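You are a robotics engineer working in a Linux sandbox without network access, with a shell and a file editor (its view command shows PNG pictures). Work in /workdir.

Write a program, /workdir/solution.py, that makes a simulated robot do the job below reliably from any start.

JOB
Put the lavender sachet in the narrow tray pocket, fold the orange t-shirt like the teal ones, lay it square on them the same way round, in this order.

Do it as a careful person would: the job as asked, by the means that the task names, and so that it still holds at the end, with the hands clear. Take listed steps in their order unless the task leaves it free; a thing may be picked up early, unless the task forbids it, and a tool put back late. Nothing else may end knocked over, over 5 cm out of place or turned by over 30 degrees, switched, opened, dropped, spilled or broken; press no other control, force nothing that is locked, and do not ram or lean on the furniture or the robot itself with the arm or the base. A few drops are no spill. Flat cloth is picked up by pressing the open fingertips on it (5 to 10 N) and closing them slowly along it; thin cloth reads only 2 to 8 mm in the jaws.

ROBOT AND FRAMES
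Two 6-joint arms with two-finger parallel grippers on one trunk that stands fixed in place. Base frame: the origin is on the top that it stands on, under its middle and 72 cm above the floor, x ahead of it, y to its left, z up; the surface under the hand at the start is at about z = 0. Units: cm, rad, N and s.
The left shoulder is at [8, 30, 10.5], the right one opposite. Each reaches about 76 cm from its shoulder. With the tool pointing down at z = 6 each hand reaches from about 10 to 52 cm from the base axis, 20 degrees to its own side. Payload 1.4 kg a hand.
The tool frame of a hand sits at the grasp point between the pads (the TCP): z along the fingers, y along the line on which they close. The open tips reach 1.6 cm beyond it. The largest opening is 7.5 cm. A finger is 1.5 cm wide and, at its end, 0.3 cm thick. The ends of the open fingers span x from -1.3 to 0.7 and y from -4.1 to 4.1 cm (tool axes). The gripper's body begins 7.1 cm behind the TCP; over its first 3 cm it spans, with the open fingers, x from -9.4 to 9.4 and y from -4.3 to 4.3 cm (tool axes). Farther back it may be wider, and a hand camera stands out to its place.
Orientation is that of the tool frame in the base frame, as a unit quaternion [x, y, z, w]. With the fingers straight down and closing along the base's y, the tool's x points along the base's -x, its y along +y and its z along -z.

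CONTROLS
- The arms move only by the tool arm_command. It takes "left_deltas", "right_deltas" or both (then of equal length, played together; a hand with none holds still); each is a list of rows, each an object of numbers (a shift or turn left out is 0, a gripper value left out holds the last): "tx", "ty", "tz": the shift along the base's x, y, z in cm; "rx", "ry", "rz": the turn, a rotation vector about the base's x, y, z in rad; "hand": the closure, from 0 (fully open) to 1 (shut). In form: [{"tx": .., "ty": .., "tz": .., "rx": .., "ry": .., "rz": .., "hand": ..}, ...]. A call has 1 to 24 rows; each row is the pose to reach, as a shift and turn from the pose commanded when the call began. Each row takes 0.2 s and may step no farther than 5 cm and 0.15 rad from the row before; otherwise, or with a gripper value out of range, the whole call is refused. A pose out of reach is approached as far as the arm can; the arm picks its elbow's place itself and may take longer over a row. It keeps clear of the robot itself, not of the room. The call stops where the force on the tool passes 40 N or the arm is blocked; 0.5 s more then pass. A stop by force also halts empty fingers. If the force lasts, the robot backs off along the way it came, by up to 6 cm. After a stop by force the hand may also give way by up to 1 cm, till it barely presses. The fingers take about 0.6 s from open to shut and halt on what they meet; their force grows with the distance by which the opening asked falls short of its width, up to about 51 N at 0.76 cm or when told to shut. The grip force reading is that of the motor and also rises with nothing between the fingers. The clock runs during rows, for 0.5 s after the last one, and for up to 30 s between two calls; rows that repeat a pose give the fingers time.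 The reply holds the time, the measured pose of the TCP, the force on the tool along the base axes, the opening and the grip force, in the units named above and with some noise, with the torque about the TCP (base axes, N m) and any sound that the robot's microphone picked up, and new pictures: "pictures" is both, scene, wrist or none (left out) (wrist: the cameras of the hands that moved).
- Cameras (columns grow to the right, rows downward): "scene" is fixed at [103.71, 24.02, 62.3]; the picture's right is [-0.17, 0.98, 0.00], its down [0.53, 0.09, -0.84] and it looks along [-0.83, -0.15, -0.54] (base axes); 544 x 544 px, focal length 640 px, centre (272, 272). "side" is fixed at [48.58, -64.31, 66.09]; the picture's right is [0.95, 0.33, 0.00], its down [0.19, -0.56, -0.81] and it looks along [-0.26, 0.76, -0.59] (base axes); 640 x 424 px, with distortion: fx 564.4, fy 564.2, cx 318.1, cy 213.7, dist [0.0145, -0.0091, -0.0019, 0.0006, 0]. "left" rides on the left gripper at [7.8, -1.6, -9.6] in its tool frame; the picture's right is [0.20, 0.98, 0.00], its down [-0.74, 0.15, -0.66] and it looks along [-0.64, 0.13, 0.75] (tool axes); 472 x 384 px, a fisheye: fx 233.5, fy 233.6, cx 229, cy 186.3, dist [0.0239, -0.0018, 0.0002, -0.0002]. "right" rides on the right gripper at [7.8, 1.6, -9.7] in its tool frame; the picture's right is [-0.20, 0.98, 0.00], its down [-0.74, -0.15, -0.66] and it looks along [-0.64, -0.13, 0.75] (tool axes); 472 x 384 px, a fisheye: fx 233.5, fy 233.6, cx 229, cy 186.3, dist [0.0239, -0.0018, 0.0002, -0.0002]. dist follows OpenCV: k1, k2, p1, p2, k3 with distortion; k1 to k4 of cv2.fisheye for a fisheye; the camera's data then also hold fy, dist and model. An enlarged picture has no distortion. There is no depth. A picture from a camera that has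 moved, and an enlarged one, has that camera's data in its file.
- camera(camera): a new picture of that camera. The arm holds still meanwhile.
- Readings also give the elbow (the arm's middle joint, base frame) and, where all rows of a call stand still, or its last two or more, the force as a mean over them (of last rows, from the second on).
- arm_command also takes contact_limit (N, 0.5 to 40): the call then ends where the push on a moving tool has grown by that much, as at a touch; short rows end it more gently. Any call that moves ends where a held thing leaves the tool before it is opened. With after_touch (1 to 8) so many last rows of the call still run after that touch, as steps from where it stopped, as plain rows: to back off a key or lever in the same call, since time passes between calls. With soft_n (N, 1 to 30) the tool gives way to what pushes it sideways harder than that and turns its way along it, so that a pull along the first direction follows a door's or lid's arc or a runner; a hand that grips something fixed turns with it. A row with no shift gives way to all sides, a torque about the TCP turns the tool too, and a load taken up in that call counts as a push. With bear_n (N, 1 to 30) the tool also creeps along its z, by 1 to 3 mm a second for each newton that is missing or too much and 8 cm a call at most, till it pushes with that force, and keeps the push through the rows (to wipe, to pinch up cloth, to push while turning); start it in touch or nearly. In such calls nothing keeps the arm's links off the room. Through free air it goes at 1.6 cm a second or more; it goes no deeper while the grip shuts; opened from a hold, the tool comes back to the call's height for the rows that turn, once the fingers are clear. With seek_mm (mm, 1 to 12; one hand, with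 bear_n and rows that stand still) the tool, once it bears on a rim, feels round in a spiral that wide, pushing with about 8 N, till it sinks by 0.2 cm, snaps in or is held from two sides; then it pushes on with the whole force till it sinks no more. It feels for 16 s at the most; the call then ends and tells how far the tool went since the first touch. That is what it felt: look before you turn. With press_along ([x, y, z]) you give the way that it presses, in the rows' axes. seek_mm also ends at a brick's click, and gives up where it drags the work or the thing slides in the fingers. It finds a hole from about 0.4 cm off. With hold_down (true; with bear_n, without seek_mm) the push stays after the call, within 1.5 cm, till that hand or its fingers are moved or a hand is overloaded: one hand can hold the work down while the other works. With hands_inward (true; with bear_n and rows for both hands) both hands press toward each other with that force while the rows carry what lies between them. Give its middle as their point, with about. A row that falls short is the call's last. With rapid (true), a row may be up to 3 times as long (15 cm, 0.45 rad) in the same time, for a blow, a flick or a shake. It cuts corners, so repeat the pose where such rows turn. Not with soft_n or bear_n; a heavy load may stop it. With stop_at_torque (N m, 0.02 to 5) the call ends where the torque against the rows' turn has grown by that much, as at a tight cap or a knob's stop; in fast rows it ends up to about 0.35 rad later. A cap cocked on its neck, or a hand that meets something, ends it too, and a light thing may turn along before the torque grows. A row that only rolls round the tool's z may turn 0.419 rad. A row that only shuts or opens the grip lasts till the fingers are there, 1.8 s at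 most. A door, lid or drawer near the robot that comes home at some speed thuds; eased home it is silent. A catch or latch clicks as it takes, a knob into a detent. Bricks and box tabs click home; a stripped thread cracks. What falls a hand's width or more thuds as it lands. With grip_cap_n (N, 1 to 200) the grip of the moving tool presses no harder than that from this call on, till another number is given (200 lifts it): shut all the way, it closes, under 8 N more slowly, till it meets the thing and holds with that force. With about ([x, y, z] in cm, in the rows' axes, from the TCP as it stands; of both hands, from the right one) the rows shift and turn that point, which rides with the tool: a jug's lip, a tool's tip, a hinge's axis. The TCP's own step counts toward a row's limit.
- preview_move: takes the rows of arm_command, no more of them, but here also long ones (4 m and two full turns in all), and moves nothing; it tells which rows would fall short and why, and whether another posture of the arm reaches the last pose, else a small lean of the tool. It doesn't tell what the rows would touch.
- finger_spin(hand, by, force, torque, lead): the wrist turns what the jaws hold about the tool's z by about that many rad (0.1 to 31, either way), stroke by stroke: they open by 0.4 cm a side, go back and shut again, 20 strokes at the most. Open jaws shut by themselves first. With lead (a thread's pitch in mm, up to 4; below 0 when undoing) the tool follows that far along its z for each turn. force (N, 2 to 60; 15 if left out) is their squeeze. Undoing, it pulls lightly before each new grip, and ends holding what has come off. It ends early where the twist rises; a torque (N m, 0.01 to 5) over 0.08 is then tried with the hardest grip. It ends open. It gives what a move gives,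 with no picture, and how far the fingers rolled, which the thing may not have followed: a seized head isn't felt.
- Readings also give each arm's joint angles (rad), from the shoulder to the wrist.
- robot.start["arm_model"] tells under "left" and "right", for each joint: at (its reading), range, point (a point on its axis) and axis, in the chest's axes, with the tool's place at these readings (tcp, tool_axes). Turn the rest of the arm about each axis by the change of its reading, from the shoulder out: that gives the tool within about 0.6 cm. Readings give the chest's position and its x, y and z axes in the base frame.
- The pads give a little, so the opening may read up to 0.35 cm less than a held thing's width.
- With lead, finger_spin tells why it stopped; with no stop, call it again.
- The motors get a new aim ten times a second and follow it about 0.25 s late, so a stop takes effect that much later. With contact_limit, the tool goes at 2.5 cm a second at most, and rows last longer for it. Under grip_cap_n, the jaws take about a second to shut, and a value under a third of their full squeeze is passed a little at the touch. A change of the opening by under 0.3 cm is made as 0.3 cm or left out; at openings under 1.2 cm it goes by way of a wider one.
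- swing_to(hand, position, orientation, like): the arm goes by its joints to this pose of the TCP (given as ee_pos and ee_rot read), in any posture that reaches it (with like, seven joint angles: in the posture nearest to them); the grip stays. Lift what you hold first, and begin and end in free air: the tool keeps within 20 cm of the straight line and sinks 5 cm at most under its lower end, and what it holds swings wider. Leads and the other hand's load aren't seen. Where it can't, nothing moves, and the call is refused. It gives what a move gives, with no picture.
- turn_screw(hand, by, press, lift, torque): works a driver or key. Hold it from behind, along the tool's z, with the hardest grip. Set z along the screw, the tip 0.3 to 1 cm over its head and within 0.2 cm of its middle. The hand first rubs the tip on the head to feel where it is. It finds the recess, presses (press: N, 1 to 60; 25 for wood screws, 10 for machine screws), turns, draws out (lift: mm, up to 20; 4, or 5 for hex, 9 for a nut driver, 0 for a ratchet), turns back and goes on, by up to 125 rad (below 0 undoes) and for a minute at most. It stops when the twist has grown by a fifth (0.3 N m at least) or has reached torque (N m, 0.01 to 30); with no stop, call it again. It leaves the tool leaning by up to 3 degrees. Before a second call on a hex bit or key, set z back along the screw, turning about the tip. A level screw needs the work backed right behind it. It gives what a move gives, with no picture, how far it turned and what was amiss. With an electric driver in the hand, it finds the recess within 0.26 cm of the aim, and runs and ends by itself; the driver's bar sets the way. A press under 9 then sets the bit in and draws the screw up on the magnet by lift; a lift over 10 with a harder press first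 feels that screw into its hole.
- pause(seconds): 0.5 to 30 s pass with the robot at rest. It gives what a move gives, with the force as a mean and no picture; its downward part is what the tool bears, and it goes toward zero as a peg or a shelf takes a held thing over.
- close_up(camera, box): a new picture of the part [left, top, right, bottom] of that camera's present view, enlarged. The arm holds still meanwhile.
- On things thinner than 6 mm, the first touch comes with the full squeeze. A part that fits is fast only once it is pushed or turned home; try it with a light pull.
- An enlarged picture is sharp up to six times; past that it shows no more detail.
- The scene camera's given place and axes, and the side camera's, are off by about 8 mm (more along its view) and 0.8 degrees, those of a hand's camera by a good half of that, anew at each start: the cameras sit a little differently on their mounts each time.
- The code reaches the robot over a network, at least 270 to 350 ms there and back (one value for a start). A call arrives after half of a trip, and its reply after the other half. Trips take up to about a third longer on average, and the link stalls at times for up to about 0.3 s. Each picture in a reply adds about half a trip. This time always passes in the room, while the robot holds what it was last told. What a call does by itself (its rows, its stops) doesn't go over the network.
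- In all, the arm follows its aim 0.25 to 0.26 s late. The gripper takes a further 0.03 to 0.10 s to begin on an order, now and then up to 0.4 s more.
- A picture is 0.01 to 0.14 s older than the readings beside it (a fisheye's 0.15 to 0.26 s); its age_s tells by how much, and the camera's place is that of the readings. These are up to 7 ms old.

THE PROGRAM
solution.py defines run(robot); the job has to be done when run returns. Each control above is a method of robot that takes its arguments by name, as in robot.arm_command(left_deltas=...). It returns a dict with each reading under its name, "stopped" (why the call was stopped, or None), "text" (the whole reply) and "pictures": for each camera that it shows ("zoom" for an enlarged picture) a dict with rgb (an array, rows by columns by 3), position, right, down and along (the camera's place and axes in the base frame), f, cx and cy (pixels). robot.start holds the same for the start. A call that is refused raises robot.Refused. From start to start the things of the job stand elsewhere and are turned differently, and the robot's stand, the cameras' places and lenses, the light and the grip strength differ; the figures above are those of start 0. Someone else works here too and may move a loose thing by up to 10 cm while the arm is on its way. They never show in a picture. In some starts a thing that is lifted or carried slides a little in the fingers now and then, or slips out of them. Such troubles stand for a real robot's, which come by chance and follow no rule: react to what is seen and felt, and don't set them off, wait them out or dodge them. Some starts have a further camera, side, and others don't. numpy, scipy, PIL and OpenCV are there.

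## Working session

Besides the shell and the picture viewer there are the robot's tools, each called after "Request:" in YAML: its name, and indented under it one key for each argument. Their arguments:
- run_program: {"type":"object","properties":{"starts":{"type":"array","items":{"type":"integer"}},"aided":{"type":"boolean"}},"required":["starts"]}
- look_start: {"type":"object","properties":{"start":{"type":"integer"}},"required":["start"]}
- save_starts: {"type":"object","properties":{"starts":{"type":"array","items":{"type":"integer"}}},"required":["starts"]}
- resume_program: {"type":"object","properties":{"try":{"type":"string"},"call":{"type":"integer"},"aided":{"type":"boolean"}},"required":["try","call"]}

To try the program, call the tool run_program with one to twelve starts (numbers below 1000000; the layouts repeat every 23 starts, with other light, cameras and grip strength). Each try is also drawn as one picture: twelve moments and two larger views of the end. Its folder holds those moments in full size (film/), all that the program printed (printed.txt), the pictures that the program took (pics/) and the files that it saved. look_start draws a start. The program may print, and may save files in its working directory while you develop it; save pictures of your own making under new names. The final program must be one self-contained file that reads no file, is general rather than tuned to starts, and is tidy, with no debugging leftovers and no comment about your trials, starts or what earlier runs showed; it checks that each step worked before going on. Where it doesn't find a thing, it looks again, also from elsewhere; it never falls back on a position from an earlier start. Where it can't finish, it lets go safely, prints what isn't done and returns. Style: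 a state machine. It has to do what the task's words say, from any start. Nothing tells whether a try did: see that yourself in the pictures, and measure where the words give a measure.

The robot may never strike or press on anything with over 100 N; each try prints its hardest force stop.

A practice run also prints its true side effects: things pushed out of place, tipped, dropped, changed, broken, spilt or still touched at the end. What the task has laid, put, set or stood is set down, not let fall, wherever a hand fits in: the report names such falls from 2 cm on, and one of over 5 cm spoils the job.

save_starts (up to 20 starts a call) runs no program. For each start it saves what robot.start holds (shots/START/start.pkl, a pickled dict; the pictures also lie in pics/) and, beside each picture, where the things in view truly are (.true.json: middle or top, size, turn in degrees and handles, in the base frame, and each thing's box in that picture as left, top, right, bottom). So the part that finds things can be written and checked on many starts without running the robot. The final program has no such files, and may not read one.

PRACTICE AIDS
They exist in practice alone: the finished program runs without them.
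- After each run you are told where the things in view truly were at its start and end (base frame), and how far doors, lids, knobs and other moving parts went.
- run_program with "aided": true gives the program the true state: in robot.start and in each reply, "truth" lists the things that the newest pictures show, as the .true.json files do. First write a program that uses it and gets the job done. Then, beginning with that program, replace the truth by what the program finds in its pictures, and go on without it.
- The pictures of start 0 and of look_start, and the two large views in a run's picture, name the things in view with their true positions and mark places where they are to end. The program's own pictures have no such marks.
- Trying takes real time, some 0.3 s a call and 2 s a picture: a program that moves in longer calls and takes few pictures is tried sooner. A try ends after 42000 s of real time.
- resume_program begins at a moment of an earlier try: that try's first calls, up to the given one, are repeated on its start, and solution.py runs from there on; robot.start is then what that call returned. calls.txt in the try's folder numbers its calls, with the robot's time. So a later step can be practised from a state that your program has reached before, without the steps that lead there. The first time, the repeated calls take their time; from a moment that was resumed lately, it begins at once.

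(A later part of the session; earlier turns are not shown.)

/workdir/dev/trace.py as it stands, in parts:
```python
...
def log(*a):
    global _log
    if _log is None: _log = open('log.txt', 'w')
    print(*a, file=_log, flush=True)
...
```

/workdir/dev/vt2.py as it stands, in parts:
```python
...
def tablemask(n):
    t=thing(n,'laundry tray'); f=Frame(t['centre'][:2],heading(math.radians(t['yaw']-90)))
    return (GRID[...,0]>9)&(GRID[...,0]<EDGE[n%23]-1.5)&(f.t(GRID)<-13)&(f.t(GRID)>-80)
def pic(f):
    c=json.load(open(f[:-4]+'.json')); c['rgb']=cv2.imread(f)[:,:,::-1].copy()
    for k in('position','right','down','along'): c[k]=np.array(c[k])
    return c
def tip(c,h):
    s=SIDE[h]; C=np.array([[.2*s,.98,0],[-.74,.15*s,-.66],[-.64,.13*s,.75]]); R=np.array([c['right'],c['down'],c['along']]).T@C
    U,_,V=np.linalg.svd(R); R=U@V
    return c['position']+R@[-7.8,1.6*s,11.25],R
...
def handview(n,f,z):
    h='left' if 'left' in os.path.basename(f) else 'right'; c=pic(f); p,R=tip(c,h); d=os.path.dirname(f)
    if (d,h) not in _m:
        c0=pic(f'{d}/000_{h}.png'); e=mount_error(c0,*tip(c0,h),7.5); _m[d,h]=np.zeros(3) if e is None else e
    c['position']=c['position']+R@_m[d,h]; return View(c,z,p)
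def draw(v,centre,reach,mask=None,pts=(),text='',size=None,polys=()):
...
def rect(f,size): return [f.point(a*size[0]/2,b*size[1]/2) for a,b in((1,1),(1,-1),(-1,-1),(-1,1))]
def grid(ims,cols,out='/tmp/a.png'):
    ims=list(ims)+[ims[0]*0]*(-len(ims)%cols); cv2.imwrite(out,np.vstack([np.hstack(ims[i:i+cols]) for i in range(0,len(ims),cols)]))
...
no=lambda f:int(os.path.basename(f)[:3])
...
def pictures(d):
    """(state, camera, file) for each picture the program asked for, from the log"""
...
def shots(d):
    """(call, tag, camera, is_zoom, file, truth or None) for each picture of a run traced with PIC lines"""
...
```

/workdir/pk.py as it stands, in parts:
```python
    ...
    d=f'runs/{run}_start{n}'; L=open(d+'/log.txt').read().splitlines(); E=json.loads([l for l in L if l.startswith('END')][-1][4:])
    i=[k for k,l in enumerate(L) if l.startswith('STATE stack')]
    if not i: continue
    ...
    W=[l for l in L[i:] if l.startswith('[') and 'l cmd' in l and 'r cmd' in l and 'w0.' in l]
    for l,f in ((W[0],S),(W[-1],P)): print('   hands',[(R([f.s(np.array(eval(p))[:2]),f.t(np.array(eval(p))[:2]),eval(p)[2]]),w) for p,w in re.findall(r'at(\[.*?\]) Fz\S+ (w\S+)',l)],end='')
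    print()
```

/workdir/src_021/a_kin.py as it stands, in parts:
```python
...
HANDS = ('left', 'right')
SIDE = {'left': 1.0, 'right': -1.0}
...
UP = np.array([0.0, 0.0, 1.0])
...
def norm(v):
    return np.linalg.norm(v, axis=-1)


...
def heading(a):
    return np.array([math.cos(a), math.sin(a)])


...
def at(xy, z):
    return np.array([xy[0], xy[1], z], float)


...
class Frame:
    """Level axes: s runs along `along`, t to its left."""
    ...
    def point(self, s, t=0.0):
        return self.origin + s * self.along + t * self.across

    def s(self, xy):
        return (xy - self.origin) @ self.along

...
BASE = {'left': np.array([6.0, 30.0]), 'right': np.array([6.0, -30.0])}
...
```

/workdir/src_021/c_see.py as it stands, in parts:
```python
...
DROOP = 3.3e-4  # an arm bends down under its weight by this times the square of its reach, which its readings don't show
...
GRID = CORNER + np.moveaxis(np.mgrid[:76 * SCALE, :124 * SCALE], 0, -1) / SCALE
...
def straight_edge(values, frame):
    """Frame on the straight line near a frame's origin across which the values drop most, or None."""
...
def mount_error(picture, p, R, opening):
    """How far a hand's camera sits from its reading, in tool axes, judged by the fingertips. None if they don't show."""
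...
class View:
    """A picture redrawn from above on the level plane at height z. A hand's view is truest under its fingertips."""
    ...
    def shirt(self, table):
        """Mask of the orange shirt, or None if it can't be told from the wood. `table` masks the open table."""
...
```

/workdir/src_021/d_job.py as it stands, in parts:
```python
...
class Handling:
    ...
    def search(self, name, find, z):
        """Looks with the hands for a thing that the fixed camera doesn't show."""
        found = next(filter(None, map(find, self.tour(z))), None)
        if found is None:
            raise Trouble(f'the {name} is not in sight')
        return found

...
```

```bash
cd /workdir; grep ^END runs/023_start10/log.txt | cut -c1-1500; python - <<'E'
exec(open('/workdir/dev/vt2.py').read())
ims=[]
for n in [7,10,15,19,6,114,111,3,127]:
    d=f'runs/023_start{n}'; S=shots(d); L=open(d+'/log.txt').read().splitlines(); E=json.loads([l for l in L if l.startswith('END')][-1][4:])
    t=max((t for t in E if 'teal' in t['name']),key=lambda t:t['centre'][2]); s=[t for t in E if 'orange' in t['name']][0]; f=Frame(t['centre'][:2],heading(math.radians(t['yaw']-90)))
    z=[x for x in S if x[1]=='end'][0]; im=cv2.imread(z[4]); k=310/max(im.shape[:2]); im=cv2.resize(im,None,fx=k,fy=k,interpolation=cv2.INTER_AREA); c=np.zeros((310,310,3),np.uint8); c[:im.shape[0],:im.shape[1]]=im[:310,:310]; ims.append(c)
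    w=[x for x in S if x[2]=='left'][-1][4]
    ims.append(draw(handview(n,w,6.5),f.origin,17,None,[(s['neck'],(0,0,255))],f'{n}',310,[(rect(f,(22.9,18.9)),(255,255,0)),(np.array(s['corners']),(0,255,0))]))
grid(ims,6)
E
```

```text
END [{"name": "lavender sachet", "centre": [49.4, 24.1, 1.7], "size": [6.2, 4.0, 2.2], "yaw": 86.0, "tilt": 0, "foot_top_z": [0.6, 2.8]}, {"name": "narrow tray pocket", "top": [49.9, 24.5, 0.6], "size": [22.4, 5.8], "yaw": 87.0}, {"name": "orange t-shirt", "centre": [35.2, 24.4, 6.3], "corners": [[24.4, 32.2, 5.9], [25.0, 15.2, 6.2], [43.8, 15.4, 5.6], [44.3, 33.1, 6.1]], "top_z": 8.7, "own_corners": [[26.7, 21.6, 5.7], [27.0, 25.5, 6.4], [37.2, 28.9, 6.8], [36.4, 20.5, 6.8]], "lies_open": 0.25, "neck": [24.8, 24.9, 5.0]}, {"name": "folded teal t-shirt", "centre": [33.5, 25.1, 3.7], "size": [18.9, 22.9, 2.1], "yaw": 88.0, "tilt": 0, "foot_top_z": [2.7, 4.8]}, {"name": "folded teal t-shirt", "centre": [33.3, 25.7, 1.6], "size": [18.9, 22.9, 2.1], "yaw": 87.0, "tilt": 0, "foot_top_z": [0.4, 2.8]}, {"name": "laundry tray", "centre": [36.6, 25.2, 1.2], "size": [24.0, 33.6, 2.4], "yaw": 87.0, "tilt": 0, "foot_top_z": [0.0, 2.4]}]
```

View /tmp/a.png

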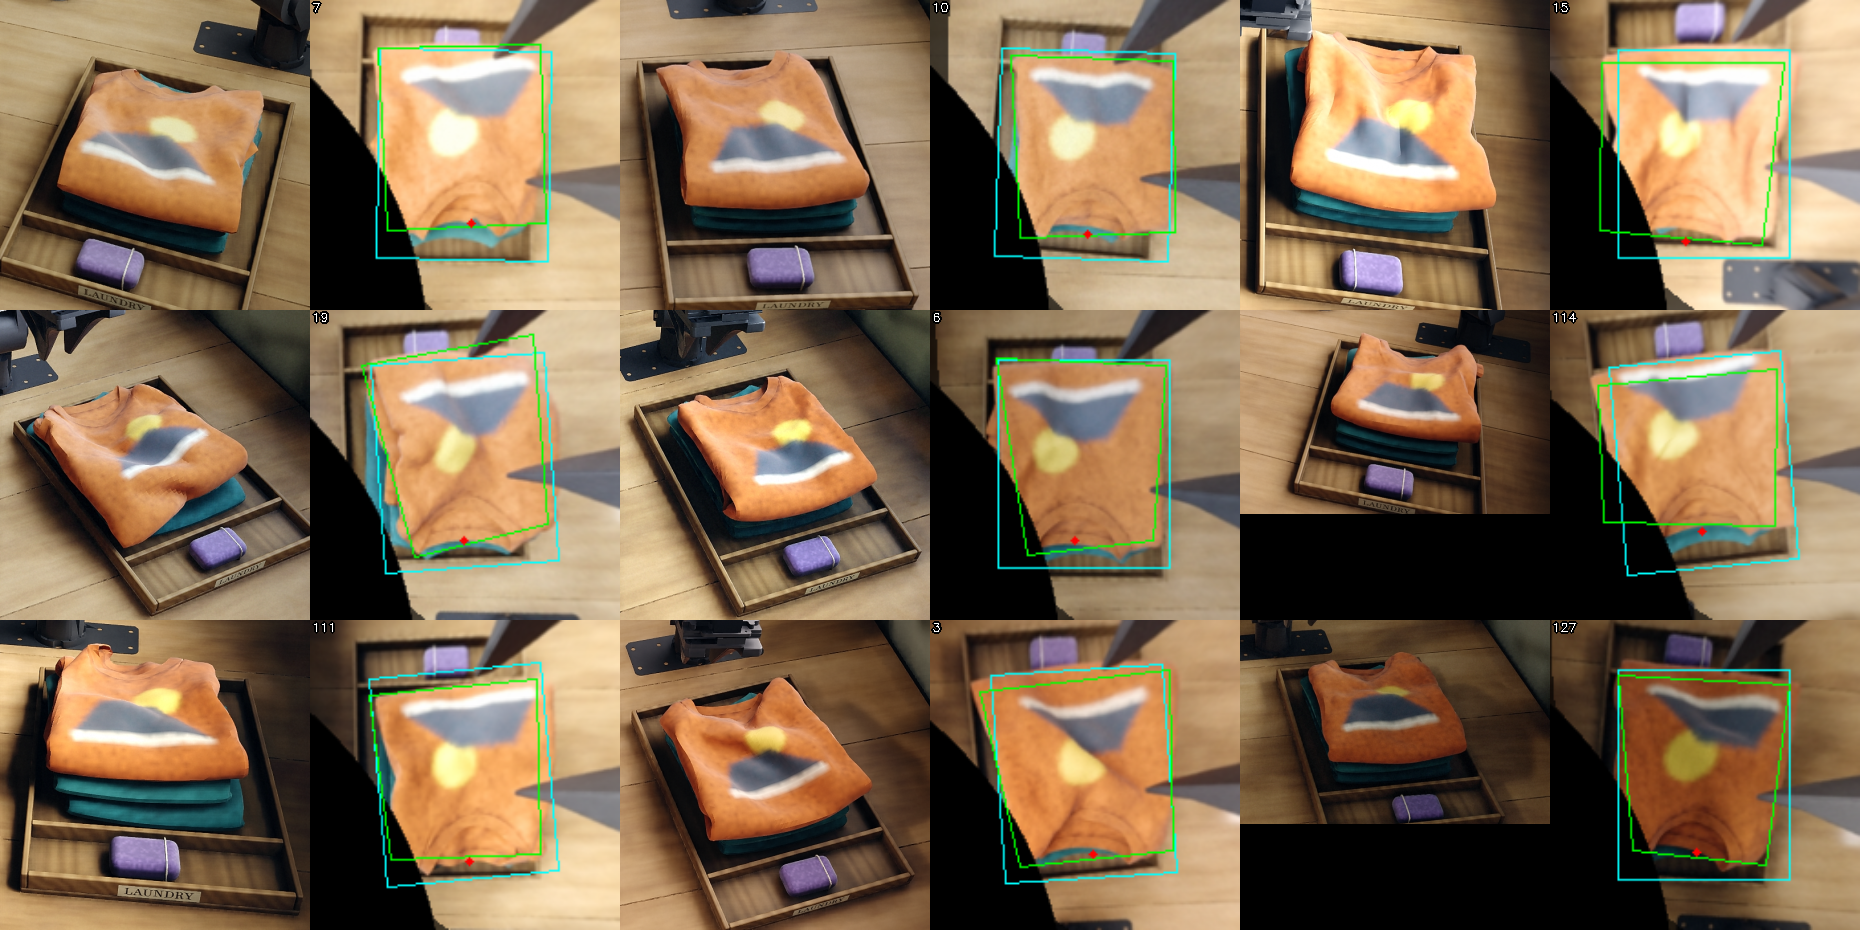

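```bash
cd /workdir; python - <<'E'
exec(open('/workdir/dev/vt2.py').read())
ims=[]
for n in [7,10,19,6,111,3,2,15,114,147,127]:
    d=f'runs/023_start{n}'; S=shots(d); z=[s for s in S if s[1]=='fold_sides' and s[5]][-1]; t=z[5]
    c=np.mean(t['corners'],0)[:2]; v=View(pic(z[4]),0.8)
    im=draw(v,c,26,None,[(p,(0,0,255)) for p in t['corners']+[t['neck']]]+[(p,(0,255,0)) for p in t['own_corners']],f"{n} top {t['top_z']}",520)
    ims.append(im[:,110:410])
ims.append(ims[0]*0)
a=np.vstack([np.hstack(ims[:6]),np.hstack(ims[6:])])
S=shots('runs/023_start114'); r=[cv2.resize(cv2.imread(s[4]),(360,240)) for s in S if s[1] in('swing','check_fold') and s[3]]
cv2.imwrite('/tmp/a.png',np.vstack([a,np.hstack(r[:5])]))
E
for n in 7 10 19 6 111 3 2 15 114 147 127; do echo "$n $(grep half_width runs/023_start$n/log.txt | tail -4 | awk '{printf "%s ", $NF}') top $(grep 'TRUTH fold_sides' runs/023_start$n/log.txt | grep -o '"top_z": [0-9.]*' | awk '{printf "%s ", $2}')"; done
```

```text
7 8.2 9.6 8.8 8.7  top 3.4 4.0 4.0 3.9 
10 7.9 7.8 9.2 9.1  top 3.5 3.7 3.7 3.7 
19 6.8 9.0 11.0 10.8  top 3.0 4.8 4.8 4.8 
6 7.7 9.9 9.3 9.6  top 3.2 4.5 4.5 4.2 
111 7.2 9.1 9.1 8.6  top 2.8 4.0 4.0 4.0 
3 9.3 10.6 8.9 9.5  top 3.1 4.3 4.3 4.1 
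2 10.3 10.2 9.4 10.0  top 3.5 4.5 4.4 4.8 
15 9.9 9.7 8.8 9.4  top 3.1 3.9 3.9 3.9 
114 8.8 9.1 10.2 9.4  top 2.9 3.7 3.8 4.1 
147 7.9 8.4 9.6 8.7  top 2.9 5.0 4.9 4.5 
127 8.9 9.7 8.9 9.2  top 2.9 4.3 4.2 4.3 
```

View /tmp/a.png

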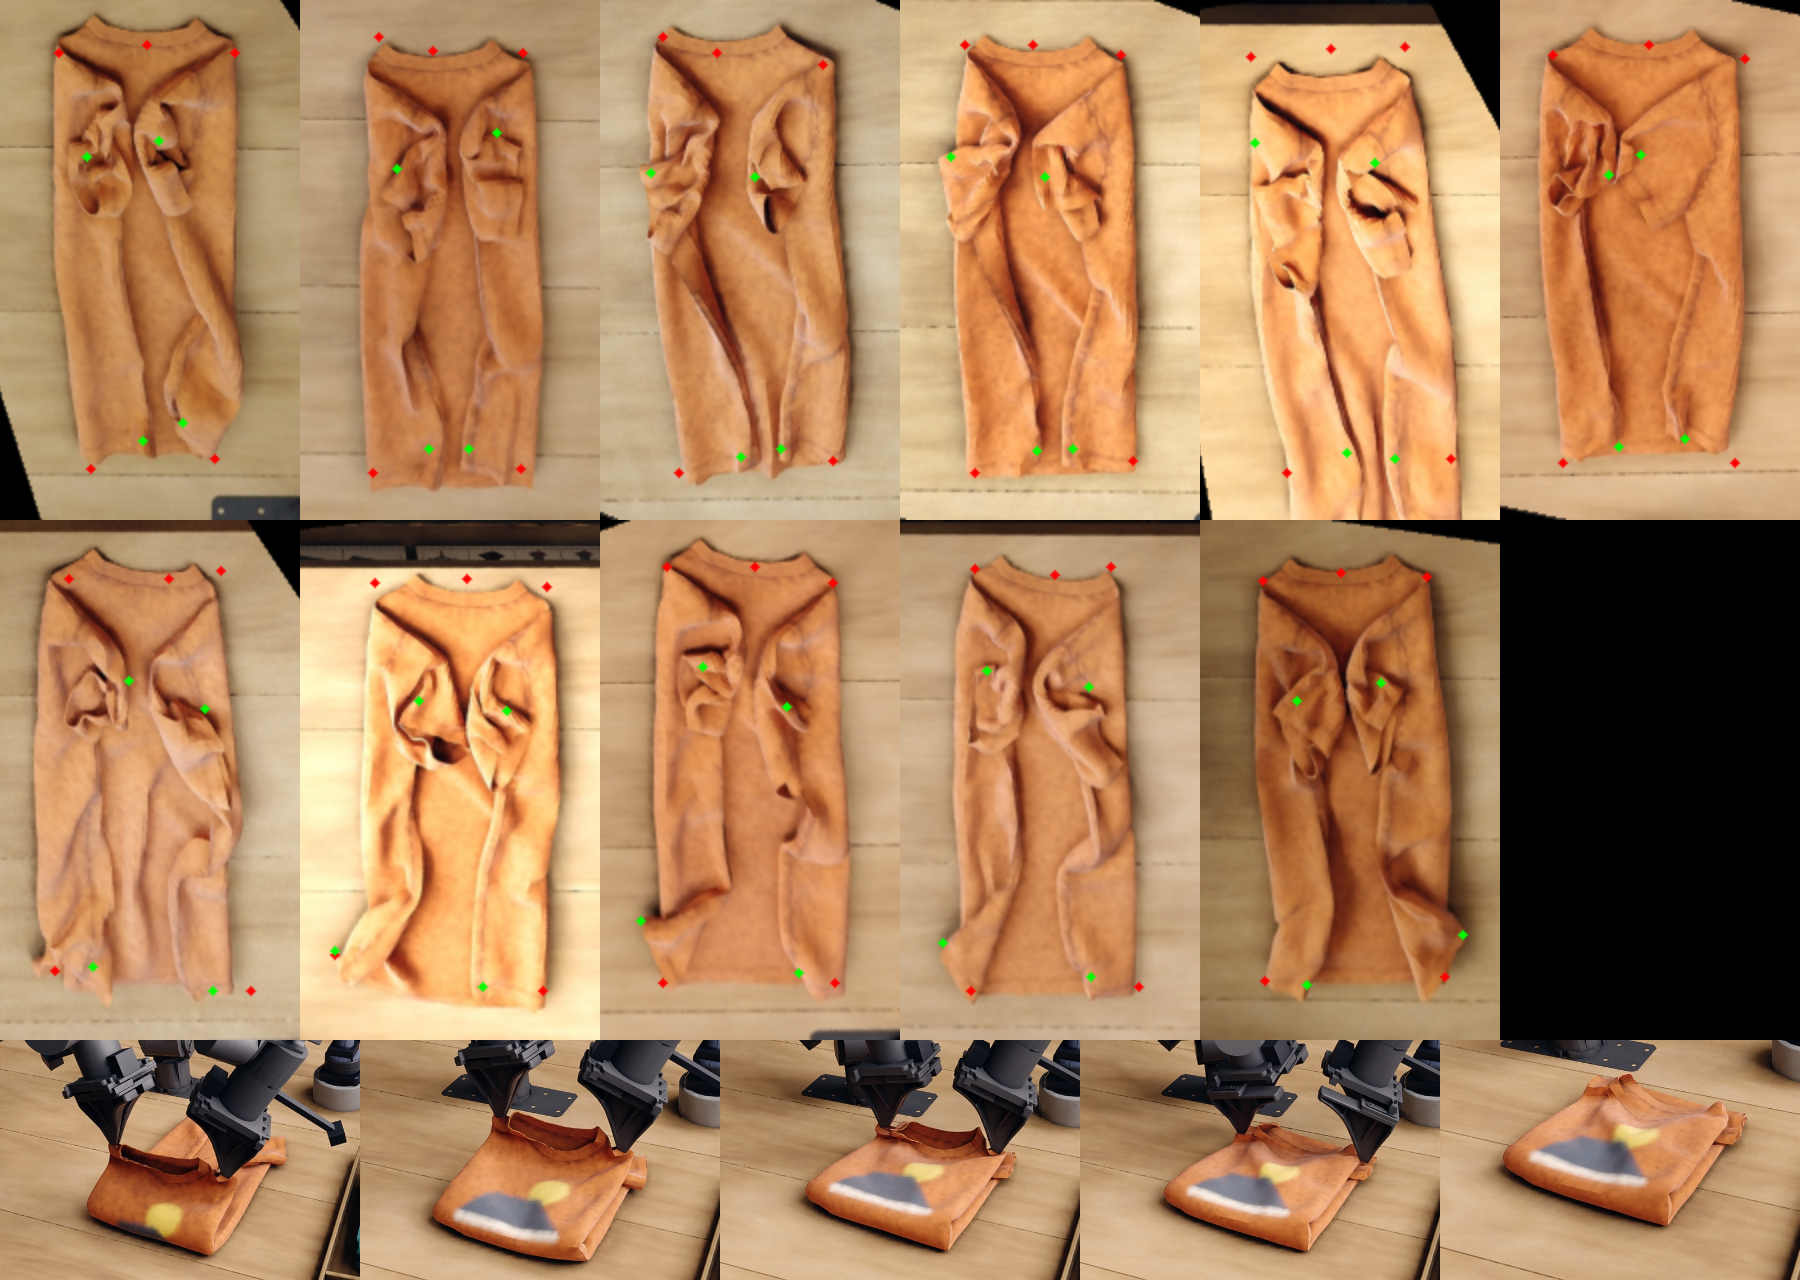

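```bash
cd /workdir; cat > /tmp/f4.py <<'E'
exec(open('/workdir/dev/vt2.py').read())
for d in sorted(glob.glob('runs/01[678]_*')+glob.glob('runs/023_*')):
    L=open(d+'/log.txt').read().splitlines()
    i=[k for k,l in enumerate(L) if l.startswith('STATE fold_in_half')]; j=[k for k,l in enumerate(L) if l.startswith('STATE check_fold')]
    if len(i)!=1 or not j or any('TROUBLE' in l for l in L[i[0]:j[0]]): continue
    i,j=i[0],j[0]; T=lambda l:json.loads(l[l.index('{'):])
    b=[T(l) for l in L[:i+3] if l.startswith('TRUTH')][-1]; a=[T(l) for l in L[j:] if l.startswith('TRUTH')][0]
    cs=np.array(b['corners'])[:,:2]; hem=cs[np.argsort(cs[:,0])[:2]].mean(0); F=Frame(hem,np.array(b['neck'][:2])-hem)
    W=[l for l in L[i:j] if l.startswith('[') and 'l cmd' in l and 'r cmd' in l]; P=lambda l:np.array([eval(p) for p in re.findall(r'at(\[.*?\])',l)])
    held=[l for l in W if all(float(w)<0.7 for w in re.findall(r' w([0-9.]+)',l))]
    if not held: continue
    first=[l for l in L[i:j] if l.startswith('[')]; pk={h:[eval(re.search(h+r' cmd\[[^]]*\] at(\[.*?\])',l)[1]) for l in first if re.search(h+r' cmd\[[^]]*, -(0.9|1.0)\]',l)] for h in 'lr'}
    if not all(pk.values()): continue
    pick=np.array([pk[h][-1] for h in 'lr'])[:,:2]; N=np.array(b['neck'][:2])
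    ca=np.array(a['corners'])[:,:2]; far=F.s(ca[np.argsort(F.s(ca))[2:]]); n=np.array(a['neck']); nr=ca[np.argsort(F.s(ca))[:2]]
    v=[l for l in L if l.startswith('VARIANT')]
    print(d[5:].ljust(13),'pick s',np.round(F.s(pick)-F.s(N),1),'t',np.round(F.t(pick),1),'w',re.findall(r' w([0-9.]+)',held[-1]),f"| neck {F.s(n[:2]):.1f} t{F.t(n[:2]):.1f} z{n[2]} far {far.mean():.1f} n2f {far.mean()-F.s(n[:2]):.1f} loss {F.s(N)-2*far.mean()+F.s(n[:2]):.1f} near",np.round(F.s(nr),1),v[0][8:24] if v else '')
E
python /tmp/f4.py
```

```text
016_start11   pick s [-0.6 -1.7] t [ 6.1 -8.1] w ['0.36', '0.26'] | neck -0.5 t2.0 z0.6 far 18.8 n2f 19.2 loss 3.4 near [-0.8  0.1] 2.8 4.5 4.0 1.9 
016_start13   pick s [-0.4 -1.2] t [ 7.2 -6.9] w ['0.22', '0.25'] | neck -1.1 t-0.0 z0.2 far 19.3 n2f 20.4 loss 1.5 near [-1.4 -0.2] 1.8 4.0 4.6 2.4 
016_start14   pick s [-0.4 -1. ] t [ 6.8 -7.3] w ['0.3', '0.32'] | neck 0.0 t1.5 z0.2 far 20.0 n2f 20.0 loss 2.0 near [-0.5  1.2] 2.8 5.0 3.6 2.4 
016_start17   pick s [-0.9 -0.5] t [ 7.6 -6.7] w ['0.27', '0.24'] | neck -2.7 t0.2 z0.2 far 18.1 n2f 20.8 loss 2.1 near [-2.4 -2. ] 2.8 4.0 4.6 1.9 
016_start19   pick s [0.2 0.5] t [ 7.4 -6.3] w ['0.3', '0.3'] | neck -0.8 t0.3 z0.2 far 20.5 n2f 21.2 loss -0.3 near [-2.3  1.6] 2.8 4.5 4.0 2.4 
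016_start21   pick s [ 0.5 -1.9] t [ 5.3 -8.6] w ['0.2', '0.32'] | neck -1.0 t1.7 z0.2 far 19.2 n2f 20.2 loss 2.2 near [-0.8 -0.6] 1.8 4.0 4.6 1.9 
016_start6    pick s [-1.4 -1.2] t [ 7.8 -6.8] w ['0.27', '0.27'] | neck -1.3 t-1.5 z1.9 far 17.7 n2f 19.1 loss 3.8 near [-0.1 -0.1] 1.8 4.5 4.0 2.4 
017_start1    pick s [-0.7  0.1] t [ 6.9 -7.3] w ['0.22', '0.19'] | neck -0.2 t0.1 z0.2 far 20.8 n2f 21.0 loss -0.2 near [-1.9 -0.7] 32.5 5.0 0.8
017_start15   pick s [-1.2 -1.5] t [ 6.9 -7.2] w ['0.3', '0.28'] | neck -0.4 t0.3 z0.2 far 20.1 n2f 20.5 loss 1.3 near [-1.9  0.6] 39.0 5.0 1.8
017_start16   pick s [-0.7 -1.6] t [ 6.8 -7.4] w ['0.22', '0.26'] | neck -0.2 t1.5 z0.9 far 18.4 n2f 18.6 loss 3.9 near [-0.6  0.6] 36.0 5.0 1.8
017_start17   pick s [-1.1 -0.1] t [ 7.5 -6.4] w ['0.24', '0.19'] | neck -2.3 t1.1 z2.2 far 18.7 n2f 21.0 loss 1.6 near [-4.3  0.7] 32.5 6.5 1.8
017_start18   pick s [-0.6 -0.4] t [ 7.4 -6.9] w ['0.26', '0.2'] | neck -1.0 t0.7 z0.2 far 19.9 n2f 20.9 loss 1.2 near [-0.7 -0.4] 36.0 6.5 1.8
017_start19   pick s [-0.6  0.1] t [ 7.3 -6.8] w ['0.3', '0.21'] | neck -4.9 t-1.1 z0.2 far 17.1 n2f 22.1 loss 2.4 near [-5.4 -1.9] 39.0 5.0 0.8
017_start22   pick s [ 0.3 -1.7] t [ 5.9 -7.9] w ['0.35', '0.25'] | neck -1.5 t2.5 z0.5 far 18.1 n2f 19.6 loss 2.1 near [-1.6  0.1] 32.5 5.0 1.8
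017_start5    pick s [-0.5 -1.1] t [ 7.8 -6.9] w ['0.29', '0.22'] | neck -0.8 t1.6 z0.4 far 19.0 n2f 19.8 loss 2.8 near [-0.8 -0.3] 36.0 6.5 0.8
017_start6    pick s [-0.6 -1.2] t [ 7. -7.] w ['0.34', '0.27'] | neck 3.0 t0.9 z3.6 far 18.3 n2f 15.3 loss 7.7 near [-0.9  0.5] 39.0 6.5 1.8
017_start7    pick s [-0.5 -0.3] t [ 7.5 -6.5] w ['0.3', '0.26'] | neck -0.9 t-0.8 z0.2 far 18.9 n2f 19.8 loss 2.8 near [-1.9  0.1] 36.0 5.0 0.8
017_start9    pick s [-0.3 -1.6] t [ 7.4 -7.2] w ['0.26', '0.32'] | neck -2.2 t1.0 z0.2 far 18.5 n2f 20.8 loss 2.3 near [-2.2 -1.9] 39.0 6.5 0.8
018_start1    pick s [-1.7  2.1] t [ 7.2 -4.3] w ['0.4', '0.22'] | neck 2.3 t0.3 z0.3 far 22.4 n2f 20.0 loss -0.5 near [3.6 3.6] 0 3.5
018_start10   pick s [-0.4 -2. ] t [ 5.2 -6.7] w ['0.3', '0.3'] | neck 3.4 t1.2 z3.5 far 18.2 n2f 14.8 loss 9.0 near [-1.4  1. ] 1 3.5
018_start13   pick s [-1.2 -1.6] t [ 6.8 -7. ] w ['0.31', '0.28'] | neck -3.2 t-0.3 z0.2 far 18.5 n2f 21.8 loss 1.7 near [-3.5 -2.1] 2 4.5
018_start15   pick s [-2.2  1.8] t [ 6.  -4.2] w ['0.37', '0.25'] | neck 2.8 t0.9 z0.6 far 20.4 n2f 17.6 loss 1.8 near [-0.   6.1] 2 3.5
018_start17   pick s [-1.9 -0.9] t [ 7.6 -6.8] w ['0.35', '0.24'] | neck -3.3 t-0.9 z0.2 far 17.7 n2f 21.0 loss 2.6 near [-2.1 -2.1] 2 4.5
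018_start2    pick s [ 1.3 -2.5] t [ 4.  -7.1] w ['0.18', '0.26'] | neck -0.1 t-1.5 z0.5 far 20.2 n2f 20.3 loss 1.4 near [-0.8  2.2] 0 4.5
018_start22   pick s [ 0.9 -1.8] t [ 3.8 -7.5] w ['0.25', '0.32'] | neck 1.6 t0.7 z0.7 far 20.8 n2f 19.2 loss 1.2 near [1. 2.] 2 3.5
018_start6    pick s [-1.4 -1.9] t [ 7.  -6.6] w ['0.3', '0.27'] | neck -0.4 t-0.7 z0.2 far 19.8 n2f 20.2 loss 2.3 near [-0.9  1. ] 1 4.5
018_start7    pick s [-1.1 -1.7] t [ 6.8 -8.2] w ['0.23', '0.3'] | neck -3.9 t-1.9 z0.2 far 17.9 n2f 21.8 loss 2.2 near [-4.1 -2. ] 0 3.5
018_start9    pick s [-0.6 -1.3] t [ 6.3 -6.6] w ['0.35', '0.35'] | neck -1.0 t-0.0 z0.2 far 19.2 n2f 20.3 loss 1.9 near [-1.2 -0.1] 1 4.5
023_start10   pick s [-0.7 -1.5] t [ 6.6 -7.9] w ['0.23', '0.26'] | neck -0.9 t0.0 z0.8 far 19.0 n2f 19.9 loss 3.0 near [-1.3 -0.5] mode 2 arc 7.5 h
023_start111  pick s [-1.1  4.6] t [ 8.1 -3.1] w ['0.2', '0.2'] | neck 3.5 t-0.8 z0.8 far 23.0 n2f 19.6 loss -0.8 near [2.9 3.7] mode 2 arc 7.5 h
023_start114  pick s [-0.6 -1.6] t [ 7.4 -7.1] w ['0.2', '0.23'] | neck 0.4 t0.3 z0.7 far 18.4 n2f 17.9 loss 5.2 near [-2.2 -0.6] mode 1 arc 7.5 h
023_start127  pick s [-1.2 -1.1] t [ 7.2 -7.1] w ['0.21', '0.2'] | neck -2.4 t-1.8 z0.2 far 17.9 n2f 20.3 loss 2.5 near [-2.5 -1.5] mode 2 arc 10.5 
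023_start15   pick s [-1.3 -1. ] t [ 7.3 -7.2] w ['0.23', '0.21'] | neck -2.0 t0.9 z0.4 far 18.5 n2f 20.4 loss 0.7 near [-0.5 -0.4] mode 0 arc 10.5 
023_start19   pick s [-0.6 -1.4] t [ 7.  -7.4] w ['0.21', '0.18'] | neck -3.2 t-1.6 z0.2 far 18.2 n2f 21.4 loss 2.1 near [-5.3 -1. ] mode 1 arc 10.5 
023_start3    pick s [-1.7 -0.7] t [ 8.  -7.3] w ['0.31', '0.27'] | neck -1.8 t-0.4 z0.2 far 19.1 n2f 20.9 loss 1.6 near [-1.4 -0.7] mode 1 arc 10.5 
023_start6    pick s [-0.7 -2.1] t [ 7.4 -7.4] w ['0.19', '0.27'] | neck -1.7 t-0.6 z0.6 far 18.6 n2f 20.3 loss 3.1 near [-0.6  0.1] mode 0 arc 7.5 h
023_start7    pick s [-0.5 -0.9] t [ 7.6 -7. ] w ['0.2', '0.26'] | neck -2.6 t-1.2 z0.3 far 17.5 n2f 20.1 loss 4.3 near [-2.6 -2.6] mode 0 arc 7.5 h
```

```bash
cd /workdir; cat > /tmp/f5.py <<'E'
exec(open('/workdir/dev/vt2.py').read())
def hv(f,h,z,d,op):
    c=pic(f); c0=pic(f'{d}/pics/000_{h}.png'); p,R=tip(c,h); es=[e for e in (mount_error(c,p,R,op),mount_error(c0,*tip(c0,h),7.5)) if e is not None]
    c['position']=c['position']+R@np.mean(es,0)-DROOP*norm(p[:2]-BASE[h])**2*UP; return View(c,z,p),p,R
rows=[]; ims=[]
for d in sorted(glob.glob('runs/018_*')+glob.glob('runs/023_*')):
    n=int(d.split('start')[1]); tb=tablemask(n); L=open(d+'/log.txt').read().splitlines()
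    i=[k for k,l in enumerate(L) if l.startswith('STATE stack')]
    if not i: continue
    i=i[0]; fr=eval(L[i].split('frame')[1]); F=Frame(fr[:2],heading(math.radians(fr[2])))
    t=[json.loads(l[l.index('{'):]) for l in L[:i] if l.startswith('TRUTH')][-1]; ex=eval([l for l in L[i:] if 'extents' in l][0].split('extents')[1])
    if '023' in d: S=[(s[1],s[2],s[4]) for s in shots(d) if not s[3]]
    else: S=pictures(d)
    r=[s for s in S if s[0]=='stack' and s[1]=='right']
    if not r: continue
    fs={'right':r[0][2]}; fs['left']=min((s[2] for s in S if s[1]=='left'),key=lambda f:abs(no(f)-no(fs['right'])))
    cs=np.sort(F.s(np.array(t['corners'])[:,:2])); nk=F.s(np.array(t['neck'][:2])); far=cs[2:].mean(); row=[ex[0]-nk,ex[1]-far]
    for h in HANDS:
        v,p,R=hv(fs[h],h,0.8,d,6.9); m=v.shirt(tb); P=GRID[m]; own=SIDE[h]*(F.t(P)-(ex[2]+ex[3])/2); P=P[own>0]; row+=[np.percentile(F.s(P),0.3)-nk]
        v2,_,_=hv(fs[h],h,1.8,d,6.9); m2=v2.shirt(tb); e=straight_edge(m2,Frame(F.point(ex[1],(ex[2]+ex[3])/2),F.along)); row+=[F.s(e.origin)-far if e else np.nan]
        if '023' in d: ims.append(draw(v,F.point(8),17,m,[(p,(0,0,255)) for p in t['corners']+[t['neck']]],f'{n} {h}',300))
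    print(d[5:].ljust(13),np.round(row,1).tolist(),'near corner - neck',round(cs[0]-nk,1))
    if t['neck'][2]<1.5: rows.append(row)
print('scene near, far | left near, far | right near, far'); print(np.round(np.nanmean(rows,0),2).tolist()); print(np.round(np.nanstd(rows,0),2).tolist())
rows=np.array(rows); print('centre sd scene',np.std(rows[:,:2].mean(1)),'wrists',np.std(np.nanmean(rows[:,2:],1)),'all',np.std(np.nanmean(rows,1)))
grid(ims[:18],6)
E
python /tmp/f5.py
```

```text
018_start1    [-1.9, 1.2, -0.0, nan, 0.1, nan] near corner - neck 1.2
018_start10   [-6.6, 1.4, -5.1, nan, -3.4, nan] near corner - neck -4.3
018_start13   [0.8, 1.0, -1.2, nan, -0.3, nan] near corner - neck -0.4
018_start15   [-2.2, 1.2, -1.5, nan, -2.4, nan] near corner - neck -2.9
018_start17   [0.2, 1.3, -0.1, -0.7, -0.6, 0.7] near corner - neck 0.9
018_start2    [-1.9, 2.4, -2.0, nan, 0.2, nan] near corner - neck -0.9
018_start22   [-1.1, 1.2, -0.9, nan, -1.1, nan] near corner - neck -0.7
018_start6    [-1.3, 0.4, -1.8, nan, -0.4, nan] near corner - neck -0.6
018_start7    [-0.1, 1.6, -0.4, nan, 0.7, nan] near corner - neck -0.5
018_start9    [-1.8, 2.1, -1.0, nan, -0.4, nan] near corner - neck -0.7
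023_start10   [-1.4, 0.3, -1.3, nan, -0.8, nan] near corner - neck -0.3
023_start111  [-0.4, 1.6, -1.4, nan, -0.8, nan] near corner - neck -0.2
023_start114  [-1.9, 1.7, -1.4, nan, -2.1, nan] near corner - neck -2.1
023_start127  [-0.2, 1.2, -0.5, nan, -0.6, nan] near corner - neck -0.1
023_start147  [-0.1, 0.6, 0.4, nan, -0.0, 0.1] near corner - neck 0.0
023_start15   [0.8, 0.8, -1.1, nan, -0.9, nan] near corner - neck 1.2
023_start19   [-1.6, 0.2, -1.4, -0.8, 0.2, nan] near corner - neck -2.3
023_start3    [0.9, 1.3, -0.5, nan, -0.5, nan] near corner - neck 0.7
023_start6    [-1.9, 0.6, -0.9, nan, -0.5, nan] near corner - neck 1.3
023_start7    [-2.4, 0.3, -1.0, -0.6, -0.4, nan] near corner - neck -0.8
scene near, far | left near, far | right near, far
[-0.93, 1.1, -0.95, -0.71, -0.56, 0.42]
[1.07, 0.6, 0.61, 0.1, 0.73, 0.3]
centre sd scene 0.6217762094520577 wrists 0.5502116846847107 all 0.460978648142747
```

View /tmp/a.png

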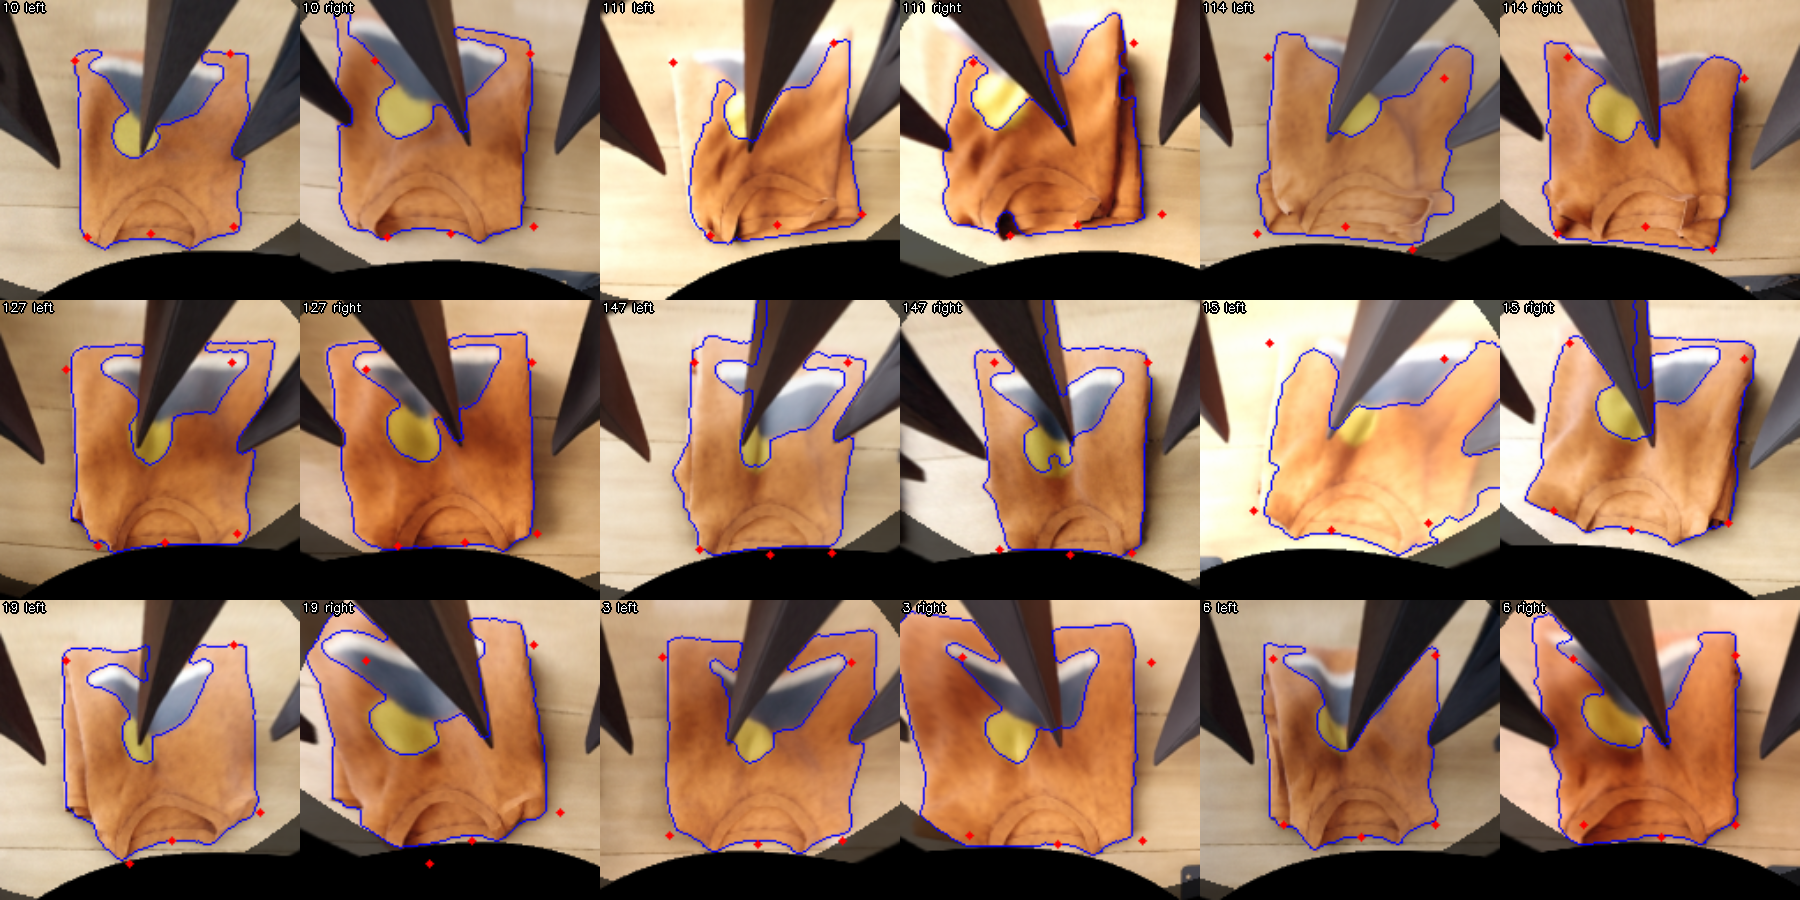

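```bash
cd /workdir; cat > /tmp/f6.py <<'E'
exec(open('/workdir/dev/vt2.py').read())
rows=[]
for d in sorted(glob.glob('runs/01[678]_*')+glob.glob('runs/023_*')):
    L=open(d+'/log.txt').read().splitlines()
    i=[k for k,l in enumerate(L) if l.startswith('STATE fold_in_half')]; j=[k for k,l in enumerate(L) if l.startswith('STATE check_fold')]
    if len(i)!=1 or not j or any('TROUBLE' in l for l in L[i[0]:j[0]]): continue
    i,j=i[0],j[0]; T=lambda l:json.loads(l[l.index('{'):])
    b=[T(l) for l in L[:i+3] if l.startswith('TRUTH')][-1]; a=[T(l) for l in L[j:] if l.startswith('TRUTH')][0]
    cs=np.array(b['corners'])[:,:2]; hem=cs[np.argsort(cs[:,0])[:2]].mean(0); F=Frame(hem,np.array(b['neck'][:2])-hem)
    W=[l for l in L[i:j] if l.startswith('[') and 'l cmd' in l and 'r cmd' in l]; P=lambda l:np.array([eval(p) for p in re.findall(r'at(\[.*?\])',l)])
    held=[l for l in W if all(0.08<float(w)<0.7 for w in re.findall(r' w([0-9.]+)',l))]
    if len(held)<2 or P(held[0])[:,2].max()>2.5: continue
    pick=F.s(P(held[0])[:,:2]).mean(); land=F.s(P([l for l in held if P(l)[:,2].max()<4.6][-1])[:,:2]).mean()
    ca=np.array(a['corners'])[:,:2]; far=np.sort(F.s(ca))[2:].mean(); n=np.array(a['neck'])
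    if n[2]>1.5 or land>15: continue
    rows.append([F.s(n[:2])-land,far-land,far-(land+pick)/2,(F.s(n[:2])+far)/2-land]); print(d[5:].ljust(13),np.round([pick,land]+rows[-1],1).tolist())
print(np.mean(rows,0).round(2),np.std(rows,0).round(2))
E
python /tmp/f6.py
```

```text
016_start11   [40.3, 3.3, -3.8, 15.4, -3.0, 5.8]
016_start13   [40.5, 1.6, -2.6, 17.8, -1.7, 7.6]
016_start14   [41.3, 3.4, -3.4, 16.6, -2.3, 6.6]
016_start17   [40.2, 2.0, -4.7, 16.1, -3.0, 5.7]
016_start19   [41.8, 4.0, -4.8, 16.5, -2.4, 5.9]
016_start21   [40.9, 1.9, -2.9, 17.3, -2.2, 7.2]
017_start15   [40.6, 2.4, -2.8, 17.7, -1.4, 7.5]
017_start16   [39.8, 2.1, -2.3, 16.4, -2.5, 7.0]
017_start18   [41.5, 2.7, -3.7, 17.2, -2.2, 6.8]
017_start19   [41.3, 0.3, -5.2, 16.9, -3.6, 5.8]
017_start22   [39.1, 2.4, -3.9, 15.7, -2.7, 5.9]
017_start5    [40.8, 2.5, -3.3, 16.5, -2.7, 6.6]
017_start7    [41.1, 2.1, -3.0, 16.8, -2.7, 6.9]
017_start9    [40.7, 2.2, -4.4, 16.3, -2.9, 6.0]
018_start13   [40.6, 2.5, -5.8, 16.0, -3.0, 5.1]
018_start17   [39.9, 2.1, -5.4, 15.6, -3.3, 5.1]
018_start2    [41.3, 2.2, -2.3, 18.0, -1.6, 7.8]
018_start6    [40.7, 2.6, -2.9, 17.3, -1.8, 7.2]
018_start7    [40.5, 2.8, -6.7, 15.2, -3.7, 4.2]
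018_start9    [40.5, 3.2, -4.3, 16.0, -2.6, 5.9]
023_start10   [40.9, 2.0, -2.9, 17.0, -2.4, 7.0]
023_start114  [40.4, 2.4, -2.0, 15.9, -3.0, 7.0]
023_start127  [39.5, 1.6, -3.9, 16.3, -2.6, 6.2]
023_start15   [38.4, 0.5, -2.5, 18.0, -1.0, 7.8]
023_start19   [40.7, 0.9, -4.1, 17.3, -2.6, 6.6]
023_start3    [40.5, 2.4, -4.2, 16.7, -2.3, 6.2]
023_start6    [40.6, 1.8, -3.5, 16.8, -2.6, 6.6]
023_start7    [41.2, 1.7, -4.3, 15.7, -4.0, 5.7]
[-3.77 16.6  -2.57  6.42] [1.11 0.76 0.68 0.84]
```

```bash
cd /workdir; python - <<'E'
exec(open('/workdir/dev/vt2.py').read())
ims=[]
for n in [7,10,19,6,3,127]:
    d=f'runs/023_start{n}'; S=shots(d); z=[s for s in S if s[1]=='check_flat' and s[5]][-1]; t=z[5]; c=pic(z[4]); L=open(d+'/log.txt').read().splitlines()
    fr=eval([l for l in L if l.startswith('STATE fold_sides')][0].split('frame')[1]); F=Frame(fr[:2],heading(math.radians(fr[2])))
    print(n,[[round(F.s(np.array(p[:2])),1),round(F.t(np.array(p[:2])),1),p[2]] for p in t['own_corners'][2:]],t['top_z'],[l.split()[1]+l.split(']')[0].split('[')[1] for l in L if l.startswith('  GRIP')][5:8:2])
    for h in HANDS:
        w=[s for s in S if s[1]=='fold_sides' and s[2]==h and not s[3]][-1]; im=cv2.imread(w[4])[60:384,60:410]; ims.append(cv2.resize(im,(300,278)))
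a=np.vstack([np.hstack(ims[:6]),np.hstack(ims[6:])])
r=[]
for n in [7,10,3]:
    S=shots(f'runs/023_start{n}'); z=[s for s in S if s[1]=='check_flat' and s[5]][-1]; im=cv2.imread(z[4]); im=cv2.resize(im,(600,600)); r.append(im[200:])
cv2.imwrite('/tmp/a.png',np.vstack([a,np.hstack(r)]))
E
```

```text
7 [[np.float64(30.9), np.float64(13.9), 1.0], [np.float64(32.1), np.float64(-17.9), 1.1]] 3.9 ['left44.0, 4.6', 'right45.0, -31.8']
10 [[np.float64(31.0), np.float64(13.4), 0.1], [np.float64(32.7), np.float64(-15.7), 0.1]] 3.5 ['left44.6, 7.4', 'right44.6, -27.0']
19 [[np.float64(30.7), np.float64(13.9), 0.1], [np.float64(29.5), np.float64(-17.7), 0.9]] 3.3 ['left44.1, 18.2', 'right45.3, -14.3']
6 [[np.float64(31.6), np.float64(11.8), 0.3], [np.float64(31.3), np.float64(-20.2), 0.1]] 3.4 ['left43.6, 11.7', 'right44.4, -23.1']
3 [[np.float64(29.1), np.float64(17.1), 0.4], [np.float64(31.0), np.float64(-21.0), 0.1]] 3.6 ['left45.5, 14.1', 'right45.2, -23.5']
127 [[np.float64(30.0), np.float64(14.9), 0.1], [np.float64(31.2), np.float64(-17.6), 0.1]] 2.7 ['left44.0, 20.8', 'right45.2, -13.6']
```

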